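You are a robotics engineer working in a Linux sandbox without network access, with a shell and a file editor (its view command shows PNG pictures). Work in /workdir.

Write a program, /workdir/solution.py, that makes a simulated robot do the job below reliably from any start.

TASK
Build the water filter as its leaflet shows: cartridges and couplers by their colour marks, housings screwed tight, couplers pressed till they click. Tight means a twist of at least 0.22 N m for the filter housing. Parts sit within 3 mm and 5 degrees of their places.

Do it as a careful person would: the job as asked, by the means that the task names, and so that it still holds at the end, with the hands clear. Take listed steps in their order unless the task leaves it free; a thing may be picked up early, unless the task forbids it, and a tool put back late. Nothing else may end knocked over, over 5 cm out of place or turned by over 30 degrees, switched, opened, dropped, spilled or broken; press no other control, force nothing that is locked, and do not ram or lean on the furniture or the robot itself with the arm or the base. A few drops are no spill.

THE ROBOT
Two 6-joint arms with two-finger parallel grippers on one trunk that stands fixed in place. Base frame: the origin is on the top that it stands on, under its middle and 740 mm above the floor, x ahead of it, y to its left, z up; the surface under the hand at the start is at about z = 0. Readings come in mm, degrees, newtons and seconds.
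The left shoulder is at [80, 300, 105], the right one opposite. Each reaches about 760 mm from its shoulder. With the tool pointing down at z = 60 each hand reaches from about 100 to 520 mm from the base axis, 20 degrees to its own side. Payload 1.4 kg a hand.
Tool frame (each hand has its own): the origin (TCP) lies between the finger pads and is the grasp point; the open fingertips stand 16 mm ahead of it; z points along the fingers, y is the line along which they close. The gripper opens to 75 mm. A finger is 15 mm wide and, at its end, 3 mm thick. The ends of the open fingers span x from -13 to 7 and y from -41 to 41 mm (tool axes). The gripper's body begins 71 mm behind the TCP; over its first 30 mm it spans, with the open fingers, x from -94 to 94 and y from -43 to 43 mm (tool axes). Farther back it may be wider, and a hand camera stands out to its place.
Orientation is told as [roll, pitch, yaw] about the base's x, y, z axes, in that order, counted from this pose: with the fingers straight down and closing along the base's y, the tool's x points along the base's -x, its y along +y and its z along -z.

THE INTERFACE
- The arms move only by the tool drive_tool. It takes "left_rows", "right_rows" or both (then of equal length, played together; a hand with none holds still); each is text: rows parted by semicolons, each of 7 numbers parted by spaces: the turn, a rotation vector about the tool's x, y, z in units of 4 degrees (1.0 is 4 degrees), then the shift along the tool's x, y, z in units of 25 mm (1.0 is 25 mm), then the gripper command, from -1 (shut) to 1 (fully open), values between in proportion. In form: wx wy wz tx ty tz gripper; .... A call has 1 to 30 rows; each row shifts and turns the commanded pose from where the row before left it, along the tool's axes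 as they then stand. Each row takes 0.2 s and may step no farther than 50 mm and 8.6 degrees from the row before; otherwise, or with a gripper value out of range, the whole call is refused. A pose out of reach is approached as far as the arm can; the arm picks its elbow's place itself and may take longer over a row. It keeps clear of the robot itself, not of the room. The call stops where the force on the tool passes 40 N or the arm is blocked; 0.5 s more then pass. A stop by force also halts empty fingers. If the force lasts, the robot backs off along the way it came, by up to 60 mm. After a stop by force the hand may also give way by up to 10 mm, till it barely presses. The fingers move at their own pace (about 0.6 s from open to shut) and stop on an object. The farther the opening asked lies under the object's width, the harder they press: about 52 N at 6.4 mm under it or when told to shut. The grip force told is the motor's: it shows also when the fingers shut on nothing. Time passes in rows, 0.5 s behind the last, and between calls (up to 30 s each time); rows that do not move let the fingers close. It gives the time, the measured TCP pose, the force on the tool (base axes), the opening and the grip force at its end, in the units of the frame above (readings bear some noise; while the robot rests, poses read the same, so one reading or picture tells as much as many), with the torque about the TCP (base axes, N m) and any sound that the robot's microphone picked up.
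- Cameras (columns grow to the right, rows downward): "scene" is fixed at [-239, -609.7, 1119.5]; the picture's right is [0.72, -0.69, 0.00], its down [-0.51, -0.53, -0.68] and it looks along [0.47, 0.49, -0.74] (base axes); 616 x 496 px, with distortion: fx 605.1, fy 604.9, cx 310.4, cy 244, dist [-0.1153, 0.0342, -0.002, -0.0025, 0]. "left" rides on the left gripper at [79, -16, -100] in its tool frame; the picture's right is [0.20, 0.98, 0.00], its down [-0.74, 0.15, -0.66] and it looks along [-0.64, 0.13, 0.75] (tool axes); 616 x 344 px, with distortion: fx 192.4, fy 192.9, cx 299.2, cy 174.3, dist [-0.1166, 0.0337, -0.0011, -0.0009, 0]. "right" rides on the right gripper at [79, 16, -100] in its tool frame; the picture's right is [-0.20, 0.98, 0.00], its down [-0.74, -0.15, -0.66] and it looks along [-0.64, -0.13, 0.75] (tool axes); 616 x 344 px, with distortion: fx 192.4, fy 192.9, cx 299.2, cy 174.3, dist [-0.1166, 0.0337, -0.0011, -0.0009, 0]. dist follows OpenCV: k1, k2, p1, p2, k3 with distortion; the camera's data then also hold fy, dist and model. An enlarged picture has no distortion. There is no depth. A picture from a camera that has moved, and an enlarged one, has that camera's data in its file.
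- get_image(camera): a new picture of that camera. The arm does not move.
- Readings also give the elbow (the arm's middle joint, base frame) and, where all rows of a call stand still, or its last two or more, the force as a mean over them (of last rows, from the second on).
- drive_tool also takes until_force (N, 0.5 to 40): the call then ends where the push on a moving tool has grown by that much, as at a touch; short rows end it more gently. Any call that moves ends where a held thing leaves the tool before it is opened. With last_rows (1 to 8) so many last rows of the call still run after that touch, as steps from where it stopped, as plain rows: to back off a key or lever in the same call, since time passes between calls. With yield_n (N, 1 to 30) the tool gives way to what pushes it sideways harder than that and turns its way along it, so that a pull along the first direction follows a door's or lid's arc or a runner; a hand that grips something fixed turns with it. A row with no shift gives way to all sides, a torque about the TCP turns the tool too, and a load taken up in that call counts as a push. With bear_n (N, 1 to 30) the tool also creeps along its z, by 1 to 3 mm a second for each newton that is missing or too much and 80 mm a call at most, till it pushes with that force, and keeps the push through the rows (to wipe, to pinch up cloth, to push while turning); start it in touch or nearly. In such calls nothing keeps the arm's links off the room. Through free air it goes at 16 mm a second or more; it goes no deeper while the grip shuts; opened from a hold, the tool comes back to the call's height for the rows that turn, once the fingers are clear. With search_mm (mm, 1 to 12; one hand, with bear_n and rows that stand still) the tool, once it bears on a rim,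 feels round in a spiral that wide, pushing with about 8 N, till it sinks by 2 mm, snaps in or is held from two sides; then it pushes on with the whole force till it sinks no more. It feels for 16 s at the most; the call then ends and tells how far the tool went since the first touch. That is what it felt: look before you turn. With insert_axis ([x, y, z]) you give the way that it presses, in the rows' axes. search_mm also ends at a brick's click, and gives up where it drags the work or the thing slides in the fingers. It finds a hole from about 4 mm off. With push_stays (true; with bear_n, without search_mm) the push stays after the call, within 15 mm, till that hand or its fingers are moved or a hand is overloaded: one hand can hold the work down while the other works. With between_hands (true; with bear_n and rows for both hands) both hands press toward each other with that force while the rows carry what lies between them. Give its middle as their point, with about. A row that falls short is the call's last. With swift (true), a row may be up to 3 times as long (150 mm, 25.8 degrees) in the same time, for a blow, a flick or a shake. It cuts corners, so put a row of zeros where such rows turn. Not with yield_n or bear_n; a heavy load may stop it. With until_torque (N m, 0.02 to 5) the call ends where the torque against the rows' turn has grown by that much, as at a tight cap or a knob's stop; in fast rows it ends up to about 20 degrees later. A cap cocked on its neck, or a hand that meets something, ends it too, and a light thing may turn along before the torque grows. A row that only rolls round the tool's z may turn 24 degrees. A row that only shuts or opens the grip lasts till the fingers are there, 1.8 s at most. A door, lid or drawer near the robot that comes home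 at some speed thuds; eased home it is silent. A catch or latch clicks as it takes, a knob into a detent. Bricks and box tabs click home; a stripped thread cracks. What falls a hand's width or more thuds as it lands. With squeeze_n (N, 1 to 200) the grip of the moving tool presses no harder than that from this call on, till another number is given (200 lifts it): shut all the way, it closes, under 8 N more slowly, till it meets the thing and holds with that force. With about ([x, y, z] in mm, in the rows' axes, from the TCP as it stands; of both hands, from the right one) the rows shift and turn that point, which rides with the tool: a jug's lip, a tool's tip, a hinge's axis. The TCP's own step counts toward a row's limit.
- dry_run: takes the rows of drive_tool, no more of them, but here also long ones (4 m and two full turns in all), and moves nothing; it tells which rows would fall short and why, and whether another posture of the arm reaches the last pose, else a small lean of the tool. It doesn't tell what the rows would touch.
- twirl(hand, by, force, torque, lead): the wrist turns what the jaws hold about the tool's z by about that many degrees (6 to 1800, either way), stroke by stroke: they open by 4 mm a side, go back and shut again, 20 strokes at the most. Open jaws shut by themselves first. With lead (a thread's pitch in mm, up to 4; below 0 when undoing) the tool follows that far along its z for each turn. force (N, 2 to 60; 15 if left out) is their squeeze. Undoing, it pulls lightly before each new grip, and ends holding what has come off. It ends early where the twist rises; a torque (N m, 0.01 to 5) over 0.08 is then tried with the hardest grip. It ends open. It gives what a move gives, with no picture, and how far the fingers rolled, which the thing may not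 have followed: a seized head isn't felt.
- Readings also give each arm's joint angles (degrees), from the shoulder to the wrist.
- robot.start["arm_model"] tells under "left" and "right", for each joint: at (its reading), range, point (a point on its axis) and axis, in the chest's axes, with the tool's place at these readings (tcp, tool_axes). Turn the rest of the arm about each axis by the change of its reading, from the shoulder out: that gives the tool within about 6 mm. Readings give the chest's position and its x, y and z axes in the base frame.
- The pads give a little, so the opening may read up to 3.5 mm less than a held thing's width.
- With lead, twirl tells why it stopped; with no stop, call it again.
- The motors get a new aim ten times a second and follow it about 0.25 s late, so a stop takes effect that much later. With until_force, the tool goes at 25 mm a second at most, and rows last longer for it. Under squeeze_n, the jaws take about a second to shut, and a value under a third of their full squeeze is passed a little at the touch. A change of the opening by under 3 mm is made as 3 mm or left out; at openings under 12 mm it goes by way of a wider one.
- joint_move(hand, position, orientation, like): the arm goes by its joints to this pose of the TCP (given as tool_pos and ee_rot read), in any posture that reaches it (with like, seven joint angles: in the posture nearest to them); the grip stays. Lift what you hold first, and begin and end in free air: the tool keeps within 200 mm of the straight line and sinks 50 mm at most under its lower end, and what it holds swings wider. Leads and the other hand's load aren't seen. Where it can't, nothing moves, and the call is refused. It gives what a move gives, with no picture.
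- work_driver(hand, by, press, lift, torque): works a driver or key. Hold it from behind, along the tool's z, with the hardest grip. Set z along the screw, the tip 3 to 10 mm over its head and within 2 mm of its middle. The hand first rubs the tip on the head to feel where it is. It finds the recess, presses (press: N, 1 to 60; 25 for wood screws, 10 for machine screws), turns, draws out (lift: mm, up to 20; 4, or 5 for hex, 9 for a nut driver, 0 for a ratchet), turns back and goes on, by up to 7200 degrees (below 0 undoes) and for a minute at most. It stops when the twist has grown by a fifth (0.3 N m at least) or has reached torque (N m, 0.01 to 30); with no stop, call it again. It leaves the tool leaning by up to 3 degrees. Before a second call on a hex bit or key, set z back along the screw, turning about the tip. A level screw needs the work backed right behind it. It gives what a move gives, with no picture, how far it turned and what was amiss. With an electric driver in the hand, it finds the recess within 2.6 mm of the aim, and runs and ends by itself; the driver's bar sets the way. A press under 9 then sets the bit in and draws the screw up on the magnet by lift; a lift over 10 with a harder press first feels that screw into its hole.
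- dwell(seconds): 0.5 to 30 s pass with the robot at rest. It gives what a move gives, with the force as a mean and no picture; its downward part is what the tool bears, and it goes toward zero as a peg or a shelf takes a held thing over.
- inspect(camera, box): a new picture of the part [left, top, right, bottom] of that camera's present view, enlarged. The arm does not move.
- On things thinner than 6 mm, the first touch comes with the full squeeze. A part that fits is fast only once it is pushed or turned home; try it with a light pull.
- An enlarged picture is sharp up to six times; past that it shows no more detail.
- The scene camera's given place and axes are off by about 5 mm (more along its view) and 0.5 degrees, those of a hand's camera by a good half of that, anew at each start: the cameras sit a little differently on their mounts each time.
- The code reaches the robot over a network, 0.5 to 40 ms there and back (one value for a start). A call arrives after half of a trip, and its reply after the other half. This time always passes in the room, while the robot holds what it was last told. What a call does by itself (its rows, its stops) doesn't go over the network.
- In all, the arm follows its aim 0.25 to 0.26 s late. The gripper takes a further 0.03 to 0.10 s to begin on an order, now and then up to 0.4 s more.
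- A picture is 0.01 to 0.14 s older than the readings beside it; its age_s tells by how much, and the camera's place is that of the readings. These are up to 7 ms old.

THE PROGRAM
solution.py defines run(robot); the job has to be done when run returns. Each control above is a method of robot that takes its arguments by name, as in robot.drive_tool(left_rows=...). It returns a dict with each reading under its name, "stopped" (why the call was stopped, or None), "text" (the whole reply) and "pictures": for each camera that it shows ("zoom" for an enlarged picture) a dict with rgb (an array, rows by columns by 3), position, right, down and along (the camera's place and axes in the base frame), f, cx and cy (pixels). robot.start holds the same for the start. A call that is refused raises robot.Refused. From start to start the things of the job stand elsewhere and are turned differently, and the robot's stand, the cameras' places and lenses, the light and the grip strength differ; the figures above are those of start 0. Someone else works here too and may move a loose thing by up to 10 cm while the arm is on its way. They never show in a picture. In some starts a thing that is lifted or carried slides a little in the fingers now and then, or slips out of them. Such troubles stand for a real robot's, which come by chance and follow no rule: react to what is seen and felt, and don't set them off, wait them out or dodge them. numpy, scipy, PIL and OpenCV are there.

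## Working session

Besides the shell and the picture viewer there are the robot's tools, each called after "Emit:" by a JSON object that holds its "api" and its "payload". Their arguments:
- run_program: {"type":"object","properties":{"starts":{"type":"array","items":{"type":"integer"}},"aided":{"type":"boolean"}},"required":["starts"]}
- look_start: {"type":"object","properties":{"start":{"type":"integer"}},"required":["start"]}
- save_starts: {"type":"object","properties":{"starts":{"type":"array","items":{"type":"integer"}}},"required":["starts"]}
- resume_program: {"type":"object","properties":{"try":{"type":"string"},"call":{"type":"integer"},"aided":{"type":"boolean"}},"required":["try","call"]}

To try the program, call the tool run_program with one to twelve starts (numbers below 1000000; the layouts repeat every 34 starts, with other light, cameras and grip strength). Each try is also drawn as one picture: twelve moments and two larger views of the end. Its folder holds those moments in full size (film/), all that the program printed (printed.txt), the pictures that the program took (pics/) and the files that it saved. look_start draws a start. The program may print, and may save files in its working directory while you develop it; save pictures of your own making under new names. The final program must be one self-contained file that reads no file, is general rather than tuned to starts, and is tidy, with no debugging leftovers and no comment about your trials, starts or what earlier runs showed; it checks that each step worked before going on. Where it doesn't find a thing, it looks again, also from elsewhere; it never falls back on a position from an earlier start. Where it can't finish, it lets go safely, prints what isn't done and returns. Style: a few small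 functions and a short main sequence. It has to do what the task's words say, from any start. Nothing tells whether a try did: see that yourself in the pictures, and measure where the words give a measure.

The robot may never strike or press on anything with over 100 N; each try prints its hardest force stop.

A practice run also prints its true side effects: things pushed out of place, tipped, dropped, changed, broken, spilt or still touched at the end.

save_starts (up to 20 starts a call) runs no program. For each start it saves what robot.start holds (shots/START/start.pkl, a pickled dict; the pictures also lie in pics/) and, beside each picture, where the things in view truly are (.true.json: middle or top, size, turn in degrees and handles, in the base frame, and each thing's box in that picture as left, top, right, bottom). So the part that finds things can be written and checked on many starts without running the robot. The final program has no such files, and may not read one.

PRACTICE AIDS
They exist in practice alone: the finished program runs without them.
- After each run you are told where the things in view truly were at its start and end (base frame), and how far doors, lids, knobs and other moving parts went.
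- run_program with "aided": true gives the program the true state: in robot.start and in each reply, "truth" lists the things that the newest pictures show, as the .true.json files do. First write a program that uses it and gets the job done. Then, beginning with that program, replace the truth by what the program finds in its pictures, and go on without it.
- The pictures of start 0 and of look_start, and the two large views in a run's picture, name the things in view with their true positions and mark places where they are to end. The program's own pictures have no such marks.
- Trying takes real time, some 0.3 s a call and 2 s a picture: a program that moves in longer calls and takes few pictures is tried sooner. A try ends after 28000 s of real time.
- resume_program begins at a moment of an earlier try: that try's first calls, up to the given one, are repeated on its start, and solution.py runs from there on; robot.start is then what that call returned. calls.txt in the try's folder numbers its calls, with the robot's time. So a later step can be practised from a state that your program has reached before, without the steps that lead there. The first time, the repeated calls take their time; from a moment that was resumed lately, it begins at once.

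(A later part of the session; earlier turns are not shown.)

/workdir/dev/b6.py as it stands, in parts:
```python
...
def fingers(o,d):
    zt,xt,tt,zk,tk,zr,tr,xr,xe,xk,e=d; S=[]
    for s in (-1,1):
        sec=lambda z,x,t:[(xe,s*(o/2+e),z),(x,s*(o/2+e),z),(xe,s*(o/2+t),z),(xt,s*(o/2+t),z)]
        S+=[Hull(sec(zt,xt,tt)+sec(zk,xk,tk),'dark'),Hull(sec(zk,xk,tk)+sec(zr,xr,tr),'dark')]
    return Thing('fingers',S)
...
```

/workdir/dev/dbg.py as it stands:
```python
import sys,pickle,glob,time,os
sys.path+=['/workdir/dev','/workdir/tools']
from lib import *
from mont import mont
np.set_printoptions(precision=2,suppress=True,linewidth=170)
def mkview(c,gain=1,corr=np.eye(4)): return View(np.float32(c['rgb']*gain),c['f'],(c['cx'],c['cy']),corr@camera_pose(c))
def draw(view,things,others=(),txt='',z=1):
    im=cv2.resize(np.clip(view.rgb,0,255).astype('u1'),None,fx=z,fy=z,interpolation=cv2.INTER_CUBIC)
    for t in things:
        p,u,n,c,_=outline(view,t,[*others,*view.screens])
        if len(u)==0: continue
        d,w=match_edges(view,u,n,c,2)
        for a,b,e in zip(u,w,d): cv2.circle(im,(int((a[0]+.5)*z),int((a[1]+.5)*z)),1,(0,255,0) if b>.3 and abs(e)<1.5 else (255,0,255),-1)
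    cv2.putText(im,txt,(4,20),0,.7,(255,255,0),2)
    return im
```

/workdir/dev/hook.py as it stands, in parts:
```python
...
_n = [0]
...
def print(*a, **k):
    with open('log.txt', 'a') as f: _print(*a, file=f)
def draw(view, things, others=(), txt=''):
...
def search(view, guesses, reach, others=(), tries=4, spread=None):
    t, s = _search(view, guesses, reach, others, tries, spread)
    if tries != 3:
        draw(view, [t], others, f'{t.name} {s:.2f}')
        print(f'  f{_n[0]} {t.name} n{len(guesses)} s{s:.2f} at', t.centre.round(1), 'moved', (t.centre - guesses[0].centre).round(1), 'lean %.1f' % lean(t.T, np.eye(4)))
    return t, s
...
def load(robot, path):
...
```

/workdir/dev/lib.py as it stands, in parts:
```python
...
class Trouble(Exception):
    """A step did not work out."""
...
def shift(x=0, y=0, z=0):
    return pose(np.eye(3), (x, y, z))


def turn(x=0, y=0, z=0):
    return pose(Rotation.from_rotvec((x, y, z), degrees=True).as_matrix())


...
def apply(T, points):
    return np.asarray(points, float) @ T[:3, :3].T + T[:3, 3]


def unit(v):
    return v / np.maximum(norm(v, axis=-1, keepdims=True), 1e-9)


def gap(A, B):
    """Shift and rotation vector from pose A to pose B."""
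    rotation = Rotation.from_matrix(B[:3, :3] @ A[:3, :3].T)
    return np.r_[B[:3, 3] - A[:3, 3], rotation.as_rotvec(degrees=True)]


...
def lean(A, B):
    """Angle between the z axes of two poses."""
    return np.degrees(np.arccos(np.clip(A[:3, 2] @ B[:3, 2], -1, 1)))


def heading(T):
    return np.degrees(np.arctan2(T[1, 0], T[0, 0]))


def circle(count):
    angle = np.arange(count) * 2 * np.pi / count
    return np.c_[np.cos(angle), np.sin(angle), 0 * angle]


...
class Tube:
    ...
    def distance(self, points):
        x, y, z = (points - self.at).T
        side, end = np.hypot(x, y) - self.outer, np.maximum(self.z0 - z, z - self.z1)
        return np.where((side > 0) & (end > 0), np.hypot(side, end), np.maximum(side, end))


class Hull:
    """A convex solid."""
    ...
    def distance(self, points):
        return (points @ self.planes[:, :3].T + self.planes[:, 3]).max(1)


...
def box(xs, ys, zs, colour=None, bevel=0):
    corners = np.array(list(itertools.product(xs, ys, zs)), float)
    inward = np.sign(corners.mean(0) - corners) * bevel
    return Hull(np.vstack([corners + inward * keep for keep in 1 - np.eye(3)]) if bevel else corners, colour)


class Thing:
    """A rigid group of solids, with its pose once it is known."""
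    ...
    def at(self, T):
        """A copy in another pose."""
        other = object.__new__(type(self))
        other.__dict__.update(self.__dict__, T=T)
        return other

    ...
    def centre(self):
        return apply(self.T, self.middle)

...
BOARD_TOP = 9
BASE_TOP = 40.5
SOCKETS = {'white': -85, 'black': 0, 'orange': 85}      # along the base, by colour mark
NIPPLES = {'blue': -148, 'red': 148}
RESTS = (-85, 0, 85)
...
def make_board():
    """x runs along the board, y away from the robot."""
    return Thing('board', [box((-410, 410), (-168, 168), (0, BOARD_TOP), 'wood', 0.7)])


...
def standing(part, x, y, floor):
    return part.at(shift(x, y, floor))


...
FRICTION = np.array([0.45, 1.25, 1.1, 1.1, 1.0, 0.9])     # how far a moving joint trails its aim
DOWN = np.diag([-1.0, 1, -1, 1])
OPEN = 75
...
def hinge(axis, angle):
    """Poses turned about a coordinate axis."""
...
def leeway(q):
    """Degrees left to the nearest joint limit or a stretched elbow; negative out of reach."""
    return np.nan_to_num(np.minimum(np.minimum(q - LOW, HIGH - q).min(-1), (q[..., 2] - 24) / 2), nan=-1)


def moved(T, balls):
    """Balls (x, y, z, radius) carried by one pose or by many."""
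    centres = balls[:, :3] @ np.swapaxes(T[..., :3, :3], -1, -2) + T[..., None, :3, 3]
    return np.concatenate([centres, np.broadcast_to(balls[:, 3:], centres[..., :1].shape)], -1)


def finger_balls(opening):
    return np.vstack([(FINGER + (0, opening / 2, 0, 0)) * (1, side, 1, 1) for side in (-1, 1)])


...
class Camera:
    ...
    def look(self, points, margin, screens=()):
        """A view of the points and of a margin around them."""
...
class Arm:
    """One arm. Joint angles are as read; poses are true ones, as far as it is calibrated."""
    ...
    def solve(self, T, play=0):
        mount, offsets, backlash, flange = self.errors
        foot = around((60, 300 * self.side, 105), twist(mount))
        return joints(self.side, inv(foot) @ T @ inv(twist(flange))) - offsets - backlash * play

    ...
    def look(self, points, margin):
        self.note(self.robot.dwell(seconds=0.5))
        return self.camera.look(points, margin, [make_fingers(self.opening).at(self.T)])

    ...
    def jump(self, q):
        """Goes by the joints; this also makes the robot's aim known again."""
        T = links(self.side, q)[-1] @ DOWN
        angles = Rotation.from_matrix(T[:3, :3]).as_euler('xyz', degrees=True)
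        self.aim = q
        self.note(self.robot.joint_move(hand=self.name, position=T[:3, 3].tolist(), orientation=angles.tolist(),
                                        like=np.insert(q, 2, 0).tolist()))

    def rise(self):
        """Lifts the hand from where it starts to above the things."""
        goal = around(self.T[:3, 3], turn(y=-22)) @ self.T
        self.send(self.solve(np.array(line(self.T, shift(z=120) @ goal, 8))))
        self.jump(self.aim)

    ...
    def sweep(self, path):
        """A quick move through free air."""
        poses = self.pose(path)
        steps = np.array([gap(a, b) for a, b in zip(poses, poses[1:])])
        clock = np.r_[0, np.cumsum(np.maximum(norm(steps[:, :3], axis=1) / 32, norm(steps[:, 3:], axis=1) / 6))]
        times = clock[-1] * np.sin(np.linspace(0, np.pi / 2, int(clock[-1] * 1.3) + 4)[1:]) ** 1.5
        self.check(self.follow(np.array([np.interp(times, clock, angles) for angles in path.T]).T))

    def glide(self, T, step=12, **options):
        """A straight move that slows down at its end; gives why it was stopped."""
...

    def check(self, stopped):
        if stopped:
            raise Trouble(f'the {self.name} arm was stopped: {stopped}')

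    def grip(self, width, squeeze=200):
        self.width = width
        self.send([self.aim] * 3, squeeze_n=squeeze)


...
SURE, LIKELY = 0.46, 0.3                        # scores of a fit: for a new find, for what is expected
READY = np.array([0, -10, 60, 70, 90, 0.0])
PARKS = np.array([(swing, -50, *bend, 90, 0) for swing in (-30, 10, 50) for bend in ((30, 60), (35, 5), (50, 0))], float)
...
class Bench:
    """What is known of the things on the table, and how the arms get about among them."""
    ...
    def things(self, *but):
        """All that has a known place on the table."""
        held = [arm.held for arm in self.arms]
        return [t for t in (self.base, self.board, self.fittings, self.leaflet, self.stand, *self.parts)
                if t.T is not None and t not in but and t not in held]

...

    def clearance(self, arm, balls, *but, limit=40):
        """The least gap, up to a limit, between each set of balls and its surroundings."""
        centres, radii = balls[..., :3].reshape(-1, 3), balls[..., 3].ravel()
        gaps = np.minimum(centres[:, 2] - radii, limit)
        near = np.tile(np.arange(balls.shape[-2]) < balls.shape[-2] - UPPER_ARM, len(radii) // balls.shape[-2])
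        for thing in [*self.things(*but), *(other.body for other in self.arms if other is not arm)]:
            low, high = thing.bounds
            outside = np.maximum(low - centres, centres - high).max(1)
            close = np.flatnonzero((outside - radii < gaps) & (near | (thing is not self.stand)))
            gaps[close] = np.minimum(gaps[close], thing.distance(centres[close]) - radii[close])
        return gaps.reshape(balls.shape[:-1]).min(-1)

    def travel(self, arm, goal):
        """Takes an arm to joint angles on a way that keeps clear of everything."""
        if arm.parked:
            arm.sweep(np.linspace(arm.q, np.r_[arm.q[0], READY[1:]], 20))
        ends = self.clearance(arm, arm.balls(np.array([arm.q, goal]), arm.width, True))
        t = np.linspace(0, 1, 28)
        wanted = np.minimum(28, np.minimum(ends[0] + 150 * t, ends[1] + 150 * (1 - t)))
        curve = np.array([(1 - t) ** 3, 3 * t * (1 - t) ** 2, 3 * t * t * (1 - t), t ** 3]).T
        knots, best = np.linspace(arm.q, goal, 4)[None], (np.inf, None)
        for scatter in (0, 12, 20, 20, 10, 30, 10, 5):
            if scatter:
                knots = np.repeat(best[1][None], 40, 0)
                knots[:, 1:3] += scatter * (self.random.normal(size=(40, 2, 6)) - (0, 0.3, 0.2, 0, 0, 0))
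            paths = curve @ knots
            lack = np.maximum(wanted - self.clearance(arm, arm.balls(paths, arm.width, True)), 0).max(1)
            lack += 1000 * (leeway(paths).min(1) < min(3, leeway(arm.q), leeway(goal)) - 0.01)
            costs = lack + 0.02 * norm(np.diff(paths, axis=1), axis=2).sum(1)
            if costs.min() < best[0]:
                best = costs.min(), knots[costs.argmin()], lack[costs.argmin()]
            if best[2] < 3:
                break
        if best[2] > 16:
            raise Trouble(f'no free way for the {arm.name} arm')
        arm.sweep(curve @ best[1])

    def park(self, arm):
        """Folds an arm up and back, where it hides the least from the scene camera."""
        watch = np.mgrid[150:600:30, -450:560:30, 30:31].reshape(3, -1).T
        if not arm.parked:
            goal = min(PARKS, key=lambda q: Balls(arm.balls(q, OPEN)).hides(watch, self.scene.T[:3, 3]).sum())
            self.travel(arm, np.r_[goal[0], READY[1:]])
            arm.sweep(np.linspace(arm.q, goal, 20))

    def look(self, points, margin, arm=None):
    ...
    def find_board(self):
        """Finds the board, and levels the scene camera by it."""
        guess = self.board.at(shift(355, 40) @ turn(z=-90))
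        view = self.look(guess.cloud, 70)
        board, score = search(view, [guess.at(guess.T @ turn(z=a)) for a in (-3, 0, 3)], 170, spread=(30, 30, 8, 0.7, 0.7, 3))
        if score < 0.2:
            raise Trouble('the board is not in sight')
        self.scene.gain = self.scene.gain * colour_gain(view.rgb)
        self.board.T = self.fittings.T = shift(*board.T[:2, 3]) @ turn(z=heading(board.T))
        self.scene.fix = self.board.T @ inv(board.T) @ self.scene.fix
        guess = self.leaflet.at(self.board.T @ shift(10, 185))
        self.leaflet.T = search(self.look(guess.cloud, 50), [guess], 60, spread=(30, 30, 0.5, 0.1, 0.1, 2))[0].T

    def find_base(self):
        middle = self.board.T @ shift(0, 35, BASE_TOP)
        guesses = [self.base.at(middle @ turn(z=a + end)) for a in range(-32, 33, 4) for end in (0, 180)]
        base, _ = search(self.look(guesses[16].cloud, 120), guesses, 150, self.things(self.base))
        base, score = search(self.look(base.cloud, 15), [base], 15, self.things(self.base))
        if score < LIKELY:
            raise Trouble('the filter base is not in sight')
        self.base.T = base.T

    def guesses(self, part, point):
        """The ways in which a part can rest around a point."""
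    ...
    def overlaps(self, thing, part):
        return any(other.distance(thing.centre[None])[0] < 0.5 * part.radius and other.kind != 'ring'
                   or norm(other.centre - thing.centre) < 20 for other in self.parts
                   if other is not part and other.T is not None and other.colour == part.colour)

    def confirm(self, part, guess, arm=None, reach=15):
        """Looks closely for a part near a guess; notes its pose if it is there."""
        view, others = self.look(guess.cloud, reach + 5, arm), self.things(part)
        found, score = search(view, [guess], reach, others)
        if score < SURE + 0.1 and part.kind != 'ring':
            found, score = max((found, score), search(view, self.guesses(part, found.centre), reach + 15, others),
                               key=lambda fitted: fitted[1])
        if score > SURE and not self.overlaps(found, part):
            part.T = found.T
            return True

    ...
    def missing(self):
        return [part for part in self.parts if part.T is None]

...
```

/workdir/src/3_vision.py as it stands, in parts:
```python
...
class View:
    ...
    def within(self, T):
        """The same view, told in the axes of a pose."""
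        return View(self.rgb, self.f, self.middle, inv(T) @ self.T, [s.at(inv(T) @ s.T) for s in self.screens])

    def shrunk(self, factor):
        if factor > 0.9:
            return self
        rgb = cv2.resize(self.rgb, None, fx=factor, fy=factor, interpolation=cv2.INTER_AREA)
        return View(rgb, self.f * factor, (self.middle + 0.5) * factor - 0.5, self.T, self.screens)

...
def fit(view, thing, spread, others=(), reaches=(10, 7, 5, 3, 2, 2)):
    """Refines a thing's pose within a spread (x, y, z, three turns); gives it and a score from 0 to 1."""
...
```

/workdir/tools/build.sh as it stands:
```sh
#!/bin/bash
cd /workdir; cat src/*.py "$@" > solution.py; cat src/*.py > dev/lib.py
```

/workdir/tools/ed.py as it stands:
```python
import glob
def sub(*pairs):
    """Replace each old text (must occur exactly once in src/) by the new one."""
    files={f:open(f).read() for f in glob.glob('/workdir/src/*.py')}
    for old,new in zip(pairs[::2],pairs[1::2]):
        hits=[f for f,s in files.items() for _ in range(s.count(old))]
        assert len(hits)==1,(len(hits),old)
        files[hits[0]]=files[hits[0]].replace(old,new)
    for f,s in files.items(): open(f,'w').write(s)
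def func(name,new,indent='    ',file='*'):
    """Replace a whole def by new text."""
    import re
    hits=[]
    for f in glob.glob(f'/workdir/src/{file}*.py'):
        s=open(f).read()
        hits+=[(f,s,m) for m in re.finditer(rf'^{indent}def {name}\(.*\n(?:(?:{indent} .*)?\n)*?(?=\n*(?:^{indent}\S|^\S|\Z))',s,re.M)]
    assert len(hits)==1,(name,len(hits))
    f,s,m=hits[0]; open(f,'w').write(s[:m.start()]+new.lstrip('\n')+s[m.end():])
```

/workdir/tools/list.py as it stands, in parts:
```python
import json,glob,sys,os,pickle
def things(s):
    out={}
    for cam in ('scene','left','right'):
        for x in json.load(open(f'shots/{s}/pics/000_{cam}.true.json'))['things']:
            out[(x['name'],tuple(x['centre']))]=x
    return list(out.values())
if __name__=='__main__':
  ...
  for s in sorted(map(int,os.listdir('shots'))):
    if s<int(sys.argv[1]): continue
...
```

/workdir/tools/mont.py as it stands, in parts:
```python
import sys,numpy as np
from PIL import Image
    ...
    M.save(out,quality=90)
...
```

```bash
cd /workdir; python3 - <<'E'
import sys; sys.path+=['tools']
from ed import *
sub("""    return Thing('board', [box((-410, 410), (-168, 168), (0, BOARD_TOP), 'wood', 0.7)])""",
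"""    corners = [(x * (410 - inset), y * (168 - inset), z) for x in (-1, 1) for y in (-1, 1)
               for z, inset in ((0, 3), (BOARD_TOP, 0))]       # the foot is lost in shadow
    return Thing('board', [Hull(corners, 'wood')])""",
"spread=(30, 30, 8, 0.7, 0.7, 3))","spread=(30, 30, 8, 0.005, 0.005, 3))",
"            arm.sweep(np.linspace(arm.q, np.r_[arm.q[0], READY[1:]], 20))\n","            arm.fold(np.r_[arm.q[0], READY[1:]])\n",
"            arm.sweep(np.linspace(arm.q, goal, 20))\n","            arm.fold(goal)\n",
"""    def rise(self):""","""    def fold(self, q):
        \"\"\"Swings over the shoulder, which rows cannot do.\"\"\"
        for step in np.linspace(self.q, q, 4)[1:]:
            self.jump(step)

    def rise(self):""",
"""        self.base.T = base.T

    def guesses""","""        level = shift(*base.T[:2, 3], BASE_TOP) @ turn(z=heading(base.T))
        self.move_base(level if lean(level, base.T) < 1 else base.T)

    def move_base(self, T):
        self.base.T = T
        for part in self.parts:
            if part.seat is not None:
                part.T = T @ part.seat

    def guesses""",
"""def heading(T):""","""def aligned(T, like):
    \"\"\"The pose T, turned about its z axis to be as near as can be to another.\"\"\"
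    return T @ turn(z=heading(inv(T) @ like))


def heading(T):""",
"""    def confirm(self, part, guess, arm=None, reach=15):""","""    def confirm(self, part, guess, arm=None, reach=15, least=SURE):""",
"        if score > SURE and not self.overlaps(found, part):\n            part.T = found.T","        if score > least and not self.overlaps(found, part):\n            part.T = aligned(found.T, guess.T)",
"""    def check(self, stopped):""","""    def settle(self, T, within=0.7):
        \"\"\"Glides to a pose until it is there, and learns the joints' friction on the way.\"\"\"
        for _ in range(4):
            start = self.q
            self.check(self.glide(T))
            lead = self.aim - self.q
            for joint in np.flatnonzero((self.q - start) * np.sign(lead) > -0.02):
                side = int(lead[joint] > 0)
                if abs(self.q - start)[joint] > 0.1 or abs(lead[joint]) > abs(self.lag[side, joint]):
                    self.lag[side, joint] = np.clip(lead[joint] / FRICTION[joint], -2, 2) * FRICTION[joint]
            if norm(gap(self.T, T) * (1, 1, 0.5, 1, 1, 0.5)) < within:
                break

    def check(self, stopped):""",
"""    def clearance(self, arm, balls, *but, limit=40):""","""    def clearance(self, arm, balls, *but, limit=40):""",
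"*(other.body for other in self.arms if other is not arm)]:","*(other.body for other in self.arms if arm not in (other, None))]:")
E
cat > src/6_plan.py <<'E'
# ---------------------------------------------------------------- planning

# Where a part is gripped: height on its axis, its width there, the pad's distance ahead of the TCP, a cost.
GRIPS = {'ring': [(1.5, 57, 12, 0)],
         'cartridge': [(82, 37, 3, 0), (58, 37, 3, 0.3)],
         'housing': [(119, 37, 8, 0.6), (93, 57, 3, 0), (66, 57, 3, 0.2)],
         'coupler': [(45, 11, 10, 0), (14, 25, 8, 0.3)]}
RISE = {'ring': 35, 'cartridge': 40, 'housing': 115, 'coupler': 40}       # clears what it is put over
SPINS = hinge(2, np.arange(0, 360, 15))


class Grasp:
    """A way of holding a part: the tool's pose in the part's axes, up to a spin about its axis."""

    def __init__(self, height, width, pad, cost, tilt):
        self.T = shift(z=height) @ turn(y=-tilt) @ DOWN @ shift(1, 0, -pad)
        self.width, self.cost, self.tilt = width, cost, tilt
        self.opening = min(width + 24, OPEN)


def grasps_of(part, arm):
    """The grasps in which only the pads touch the part."""
    tilts = range(-20, 41, 10) if part.kind == 'ring' else range(-90, 91, 10)
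    model, found = part.at(np.eye(4)), []
    for grasp in (Grasp(*grip, tilt) for grip in GRIPS[part.kind] for tilt in tilts):
        balls = moved(grasp.T, np.vstack([finger_balls(grasp.width + 7), arm.palm]))
        if (model.distance(balls[:, :3]) > balls[:, 3]).all():
            found.append(grasp)
    return found


def backed(T, distance):
    """Tool poses drawn back and up, the way in which open fingers leave a part."""
    way = (0, 0, 1) - T[..., :3, 1] * T[..., 2:3, 1] - 0.7 * T[..., :3, 2]
    T = T.copy()
    T[..., :3, 3] += distance * unit(way)
    return T


def raised(T, height):
    return shift(z=height) @ T


def rate(bench, arm, part, grasps, poses, rise=40):
    """The cost of each grasp on the part in each pose; infinite where it cannot be done."""
    tools = poses[:, None] @ np.array([grasp.T for grasp in grasps])
    q = arm.solve(np.array([tools, backed(tools, 25), backed(tools, 60), raised(tools, rise)]))
    room, costs = leeway(q).min(0), np.full(tools.shape[:2], np.inf)
    possible = (room > 3) & (tools[..., 2, 2] < 0.1) & (abs(tools[..., 2, 1]) < 0.55)
    for opening in {grasp.opening for grasp in grasps}:
        chosen = possible & [grasp.opening == opening for grasp in grasps]
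        if chosen.any():
            balls = arm.balls(q[:3, chosen], opening)
            balls[1:, ..., 3] += 2
            gaps = bench.clearance(None, balls, part, limit=25).min(0)
            costs[chosen] = np.where(gaps > -2, 4 * np.exp(-gaps.clip(-2) / 4), np.inf)
    return costs + 3 * np.exp(-room / 5) + 2 * abs(tools[..., 2, 1]) + [grasp.cost for grasp in grasps]


def free_spots(bench, part):
    """Level places with room around them, well apart."""
    points = np.mgrid[170:520:15, -380:480:15, 0:1].reshape(3, -1).T.astype(float)
    on_board = np.array([bench.board.distance(points + (*way[:2], 8)) < 0 for way in (part.radius + 12) * circle(8)])
    points[:, 2] = BOARD_TOP * on_board[0]
    balls = np.c_[points + (0, 0, 8), np.zeros(len(points))][:, None] + (0, 0, 100, 0)
    room = np.min([thing.distance(points + (0, 0, 3)) for thing in bench.things(part, bench.board)], axis=0)
    room = np.where(on_board.all(0) == on_board.any(0), room.clip(None, 80), 0) - abs(points[:, 1] - 30) / 30
    spots = []
    while len(spots) < 12 and room.max() > part.radius + 8:
        spots.append(points[room.argmax()])
        room[norm(points - spots[-1], axis=1) < 75] = 0
    return spots


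def resting_states(bench, part):
    """Ways to put a part down for a new grip, each as its possible poses."""
    states = []
    for x, y, floor in free_spots(bench, part):
        states.append(standing(part, x, y, floor).T @ SPINS[::2])
        for laid in (lying(part, x, y, floor, angle) for angle in range(0, 360, 45) if part.kind != 'ring'):
            axis = apply(laid.T, np.linspace((0, 0, 0), (0, 0, part.length), 6))
            level = all(bench.floor(point) == floor for point in axis)
            if level and min(t.distance(axis).min() for t in bench.things(part, bench.board)) > part.radius + 10:
                states.append(laid.T[None])
    return states


def plan(bench, part, seat):
    """The next move of a part toward its seat: arm, grasp, the part's pose now and then, and if that is the seat."""
    grasps = grasps_of(part, bench.arms[0])
    flips = [np.eye(4), shift(z=part.length) @ turn(y=180)][:1 + (part.kind == 'cartridge' and not part.upright)]
    starts, ends = np.vstack([part.T @ flip @ SPINS for flip in flips]), seat @ SPINS

    def table(poses, rise=40):
        return np.stack([rate(bench, arm, part, grasps, poses, rise) for arm in bench.arms], 1)

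    lowest = np.array([apply(inv(grasp.T), (0, 0, -10))[0] for grasp in grasps])        # toward the edge of the view
    picks = table(starts)
    puts = table(ends, RISE[part.kind]) + np.clip((lowest - 35) / 15, 0, 4) + [abs(g.tilt) / 100 for g in grasps]
    onward, targets = puts.min(0), [(ends, puts)]
    if (picks.min(0) + onward).min() > 6 and (states := resting_states(bench, part)):
        tables = np.split(table(np.vstack(states)), np.cumsum([len(state) for state in states])[:-1])
        best = np.array([t.min(0) for t in tables])
        for _ in range(2):
            values = (best + onward).min((1, 2)) + 3
            onward = np.minimum(onward, (best + values[:, None, None]).min(0))
        targets += [(state, t + value) for state, t, value in zip(states, tables, values)]
    totals = picks.min(0) + onward
    if not np.isfinite(totals.min()):
        raise Trouble(f'no way to bring the {part.name} to its place')
    a, g = np.unravel_index(totals.argmin(), totals.shape)
    poses, costs = min(targets, key=lambda target: target[1][:, a, g].min())
    return bench.arms[a], grasps[g], starts[picks[:, a, g].argmin()], poses[costs[:, a, g].argmin()], poses is ends


E
sed -i '/balls = np.c_\[points + (0, 0, 8)/d' src/6_plan.py
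tools/build.sh; cat > dev/world.py <<'E'
from dbg import *
from list import things
import lib
NAMES={'seal ring':[0,1,2],'sediment cartridge':[3],'carbon cartridge':[4],'resin cartridge':[5],'filter housing':[6,7,8],'inlet coupler':[9],'outlet coupler':[10]}
class R: pass
def world(s,rng):
    r=R(); r.start=pickle.load(open(f'/workdir/shots/{s}/start.pkl','rb')); b=Bench(r); free={k:list(v) for k,v in NAMES.items()}
    T=things(s)
    for t in T:
        F=shift(*t['centre'][:2])@turn(z=t['yaw'])
        if t['name']=='filter base': b.base.T=raised(F,BASE_TOP)
        if t['name']=='water filter board': b.board.T=b.fittings.T=F
        if t['name']=='water filter leaflet': b.leaflet.T=F@shift(0,-96)
    for p,x in zip(b.parts,RESTS): p.T=b.board.T@shift(x,-105,21)
    for t in T:
        if t['name'] in free and t['name']!='seal ring':
            p=b.parts[free[t['name']].pop(0)]; x,y,z=t['centre']
            if t['tilt']<10: p.T=standing(p,x,y,z-p.length/2).T; continue
            for k in range(200):
                p.T=lying(p,x,y,z-p.radius,rng.uniform(0,360)).T
                ax=apply(p.T,np.linspace((0,0,10),(0,0,p.length-10),6))
                if min(o.distance(ax).min() for o in b.things(p,b.board,b.fittings))>p.radius: break
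    for p in b.missing(): p.T=(standing(p,250,b.board.centre[1]+300,9) if p.kind=='cartridge' else lying(p,190,b.board.centre[1]+(170 if p.colour=='red' else -170),0,rng.uniform(0,360))).T
    for a in b.arms: a.q=PARKS[0]
    return b
def seats(b):
    S=[shift(x,0,0) for x in SOCKETS.values()]
    return S+S+[raised(s,3) for s in S]+[shift(x,0,4) for x in NIPPLES.values()]
if __name__=='__main__':
  os.chdir('/workdir')
  for s in map(int,sys.argv[1:]):
    rng=np.random.default_rng(s); b=world(s,rng); out=[]; t0=time.time()
    for p,seat in zip(b.parts,seats(b)):
        txt=p.kind[:3]+':'
        for k in range(4):
            try: arm,g,A,B,last=plan(b,p,b.base.T@seat)
            except Trouble: txt+='FAIL'; break
            c=[rate(b,arm,p,[g],X[None],r)[0,0] for X,r in ((A,40),(B,RISE[p.kind] if last else 40))]
            txt+=f"{arm.name[0]}{g.T[2,3]:.0f}/{g.tilt}({c[0]:.0f},{c[1]:.0f}){'' if last else 'U' if B[2,2]>.9 else 'L'} "; p.T=B
            if last: break
        p.T=b.base.T@seat; out.append(txt)
    print(s,f'{time.time()-t0:.0f}s',''.join(out),flush=True)
E
python3 dev/world.py 0 3 7 12 21 33
```

```text
0 6s rin:FAILrin:FAILrin:FAILcar:l84/20(0,0) car:l85/-50(0,0) car:l84/20(0,0) hou:r68/-60(0,0)U l68/40(0,0) hou:r68/-70(1,4) hou:r95/-60(0,0) cou:r44/90(1,1)L l51/50(2,0) cou:l47/70(2,0) 
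3 5s rin:FAILrin:FAILrin:FAILcar:l84/20(0,0) car:l84/20(0,1) car:r60/30(0,0) hou:r92/90(2,1) hou:r124/-60(1,2) hou:r95/-60(0,0) cou:l44/90(2,1)L l51/50(1,0) cou:l47/70(3,0) 
7 6s rin:FAILrin:FAILrin:FAILcar:l84/20(0,0) car:FAILcar:l85/-50(0,0) hou:r118/90(4,1)U l95/-60(0,0) hou:r66/70(2,0) hou:r95/-70(1,1) cou:l52/-50(1,0) cou:r52/40(0,0) 
12 4s rin:FAILrin:FAILrin:FAILcar:r60/40(1,0) car:l84/-60(0,0) car:l84/-60(0,0) hou:r68/30(0,0) hou:r66/70(1,0) hou:r66/70(2,0) cou:r49/60(5,0) cou:l49/-70(1,0) 
21 6s rin:FAILrin:FAILrin:FAILcar:l84/20(0,0) car:l60/30(0,0) car:l85/-50(0,0) hou:r95/-60(2,0)U l95/-60(0,0) hou:FAILhou:r95/-80(0,1) cou:l49/60(2,0) cou:l47/70(3,0) 
33 5s rin:FAILrin:FAILrin:FAILcar:l84/20(0,0) car:l85/-50(1,0) car:l84/20(0,0) hou:l67/50(2,0) hou:r93/80(0,1)U l68/30(0,1) hou:l95/-60(0,0) cou:l52/-50(1,0) cou:FAIL
```

```bash
cd /workdir; cat > src/7_moves.py <<'E'
# ------------------------------------------------------- taking and putting

SQUEEZE = {'ring': 2, 'cartridge': 25, 'housing': 30, 'coupler': 40}


def see_base(bench, arm, point):
    """Measures the base as this arm sees it around a point."""
    view = arm.look(point + np.array([(0, 0, 0.0)]), 95)
    view.screens += [arm.held.at(arm.T @ arm.hold)] if arm.held else []
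    others = bench.things(bench.base, bench.board, bench.fittings)
    base, score = search(view, [bench.base], 8, others, spread=(6, 6, 3, 0.5, 0.5, 2))
    if score > 0.2:
        bench.move_base(base.T)
    return score > 0.2


def see_held(arm):
    """Measures how the held part sits between the fingers."""
    part = arm.held.at(arm.hold)
    view = arm.look(apply(arm.T, part.cloud), 10).within(arm.T)
    found, score = fit_held(view, part)
    if score > 0.2:
        arm.hold = aligned(found.T, arm.hold)
    return score > 0.2


def fit_held(view, part):
    spread = (5, 1.5, 5, 1.5, 8, 1.5)
    coarse, _ = fit(view.shrunk(0.5), part, spread, (), (12, 9, 7, 5, 3))
    return fit(view, coarse, spread, (), (6, 4, 3, 2, 2))


def pick(bench, arm, part, grasp, where):
    """Takes a part that lies in the pose where."""
    for other in bench.arms:
        if other is not arm:
            bench.park(other)
    part.T, arm.width = where, grasp.opening
    bench.travel(arm, arm.solve(backed(where @ grasp.T, 60)))
    for distance in (20, 0):
        if not bench.confirm(part, part, arm, 10, LIKELY):
            part.T = None
            raise Trouble(f'the {part.name} is no longer in its place')
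        if norm(part.centre - part.at(where).centre) > 15 or lean(part.T, where) > 12:
            raise Trouble(f'the {part.name} lies elsewhere')
        arm.settle(backed(part.T @ grasp.T, distance), 1.5)
    arm.grip(0, SQUEEZE[part.kind])
    arm.held, arm.hold = part, inv(arm.T) @ part.T
    arm.hold[1, 3] = 0 if part.kind == 'ring' else arm.hold[1, 3]
    arm.check(arm.glide(raised(arm.T, 40)))


E
cat >> dev/hook.py <<'E'
_fit_held = fit_held
def fit_held(view, part):
    t, s = _fit_held(view, part); draw(view, [t], (), f'held {t.name} {s:.2f}')
    print(f'  f{_n[0]} held {t.name} s{s:.2f} change', gap(part.T, aligned(t.T, part.T)))
    return t, s
def snap(b, points, margin, txt='', arm=None):
    v = b.look(np.atleast_2d(points), margin, arm); draw(v, [], (), txt); print(f'  f{_n[0]} snap', txt)
def state(arm, txt=''):
    r, h = arm.reply, arm.name
    print(f"   {txt} t={r['clock']} p", arm.T[:3, 3].round(1), 'F', r[h + '_force'], 'M', r[h + '_ft_torque'], 'open', r[h + '_opening'], r[h + '_grasp_force'], 'lead', arm.aim - arm.q)
_glide = Arm.glide
def glide(self, T, *a, **k):
    s = _glide(self, T, *a, **k); print('     glide miss', gap(T, self.T).round(1), 'lead', (self.aim - self.q).round(1)); return s
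Arm.glide = glide
E
cat > dev/t3.py <<'E'
def run(robot):
    b = load(robot, '/workdir/runs/016_start27/cal.pkl')
    try:
        ring = b.parts[0]; seat = shift(85, 0, 0)
        arm, g, A, B, last = plan(b, ring, b.base.T @ raised(seat, 4)); print(arm.name, g.tilt, heading(A), heading(B), last)
        pick(b, arm, ring, g, A); state(arm, 'lifted')
        see_held(arm); snap(b, arm.T[:3, 3], 45, 'ring held')
        B = inv(b.base.T) @ B
        b.travel(arm, arm.solve(raised(b.base.T @ B, 35) @ inv(arm.hold)))
        for h in (16, 12):
            see_base(b, arm, (b.base.T @ B)[:3, 3]); see_held(arm)
            arm.settle(raised(b.base.T @ B, h) @ inv(arm.hold)); state(arm)
        arm.check(arm.glide(b.base.T @ B @ inv(arm.hold), 5)); state(arm, 'down')
        see_held(arm)
        arm.grip(OPEN); arm.held = None
        arm.glide(backed(arm.T, 50)); b.confirm(ring, ring.at(b.base.T @ seat), arm, 10, LIKELY); print(gap(b.base.T @ seat, ring.T))
    except Exception: print(traceback.format_exc())
E
tools/build.sh dev/hook.py dev/t3.py; rm -f log.txt
```

```text
(no output)
```

Emit:
{"api": "resume_program", "payload": {"try": "016_start27", "call": 107}}

```text
start 27: the program ran to its end; ended at 250 s after 14 calls; force stops 0; side effects: none; picture: runs/017_start27/film.png
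truly, at the start (base frame, mm): filter base middle [417.0, 81.0, 38.0], turned 70.0 degrees; seal ring middle [262.0, 194.0, 23.0], turned -91.0 degrees; sediment cartridge middle [344.0, 362.0, 57.0], turned -149.0 degrees; seal ring middle [260.0, 109.0, 23.0], turned -91.0 degrees; carbon cartridge middle [459.0, 439.0, 57.0], turned -69.0 degrees; seal ring middle [258.0, 24.0, 23.0], turned -91.0 degrees; resin cartridge middle [271.0, 330.0, 57.0], turned 52.0 degrees; filter housing middle [470.0, -140.0, 74.0], turned -91.0 degrees; filter housing middle [455.0, -252.0, 38.0], turned -52.0 degrees; filter housing middle [300.0, -137.0, 74.0], turned -91.0 degrees; inlet coupler middle [193.0, -83.0, 22.0], turned 161.0 degrees; outlet coupler middle [217.0, 267.0, 22.0], turned -47.0 degrees; water filter board middle [365.0, 107.0, 12.0], turned -91.0 degrees; water filter leaflet middle [649.0, 110.0, 133.0], turned -90.0 degrees; new impeller middle [239.0, -670.0, 13.0], turned -90.0 degrees
truly, at the end (base frame, mm): filter base middle [417.0, 81.0, 38.0], turned 70.0 degrees; seal ring middle [266.0, 193.0, 23.0], turned -91.0 degrees; sediment cartridge middle [344.0, 362.0, 57.0], turned -149.0 degrees; seal ring middle [260.0, 109.0, 23.0], turned -91.0 degrees; carbon cartridge middle [459.0, 439.0, 57.0], turned -69.0 degrees; seal ring middle [258.0, 24.0, 23.0], turned -91.0 degrees; resin cartridge middle [271.0, 330.0, 57.0], turned 52.0 degrees; filter housing middle [470.0, -140.0, 74.0], turned -91.0 degrees; filter housing middle [347.0, -345.0, 32.0], turned 48.0 degrees; filter housing middle [300.0, -137.0, 74.0], turned -91.0 degrees; inlet coupler middle [191.0, -87.0, 21.0], turned -108.0 degrees; outlet coupler middle [221.0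, 270.0, 21.0], turned 42.0 degrees; water filter board middle [365.0, 107.0, 12.0], turned -91.0 degrees; water filter leaflet middle [649.0, 110.0, 133.0], turned -90.0 degrees
```

```bash
cd /workdir; d=$(ls -d runs/* | tail -1); echo $d; cat $d/log.txt | cut -c1-200
```

```text
runs/017_start27
left -10 -106.69505601863331 99.10131874215753 True
  f1 black ring n1 s0.85 at [276.8 196.4  22. ] moved [ 3.   7.5 -4.2] lean 1.0
     glide miss [-0.1  0.6 -2.7  0.5  0.5 -0.3] lead [-0.4  0.5  1.  -1.   1.  -0.5]
     glide miss [ 0.6  0.   1.8 -0.1 -0.   0.1] lead [-0.3 -1.1 -0.7  0.7  1.1  0.9]
  f2 black ring n1 s0.84 at [277.4 197.3  22. ] moved [0.5 0.9 0.1] lean 1.0
     glide miss [-0.6  0.1  0.2 -0.1 -0.3  0. ] lead [-0.4  0.9  0.7 -0.8  0.8 -0.7]
   ! left 249.8 aim-q [-0.34 -1.37 -1.67  2.07  0.79 -0.49] left joints allow a turn about the tool's z of: [50.0, -200.0] | stopped in row 5 (left hand): the held thing left the tool; the commanded p
     glide miss [ 0.7 -0.2 -5.1 -0.2 -0.1 -0.1] lead [0. 0. 0. 0. 0. 0.]
Traceback (most recent call last):
  File "solution.py", line 1194, in run
    pick(b, arm, ring, g, A); state(arm, 'lifted')
    ~~~~^^^^^^^^^^^^^^^^^^^^
  File "solution.py", line 1123, in pick
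    arm.check(arm.glide(raised(arm.T, 40)))
    ~~~~~~~~~^^^^^^^^^^^^^^^^^^^^^^^^^^^^^^
  File "solution.py", line 762, in check
    raise Trouble(f'the {self.name} arm was stopped: {stopped}')
<run_path>.Trouble: the left arm was stopped: stopped in row 5 (left hand): the held thing left the tool; the commanded pose is now the measured one
```

```bash
cd /workdir; ls; ls runs; wc -l src/*.py
```

```text
dev
pics
runs
shots
solution.py
src
start0
tools
003_start3
004_start4
005_start3
006_start3
007_start3
008_start14
008_start21
008_start23
008_start27
008_start28
008_start33
008_start7
008_start8
009_start3
009_start5
010_start5
011_start3
012_start3
013_start21
013_start27
013_start3
014_start21
014_start27
014_start3
015_start21
015_start27
016_start27
016_start3
017_start27
  222 src/1_geometry.py
   79 src/2_things.py
  190 src/3_vision.py
  277 src/4_arm.py
  191 src/5_bench.py
  114 src/6_plan.py
   52 src/7_moves.py
 1125 total
```

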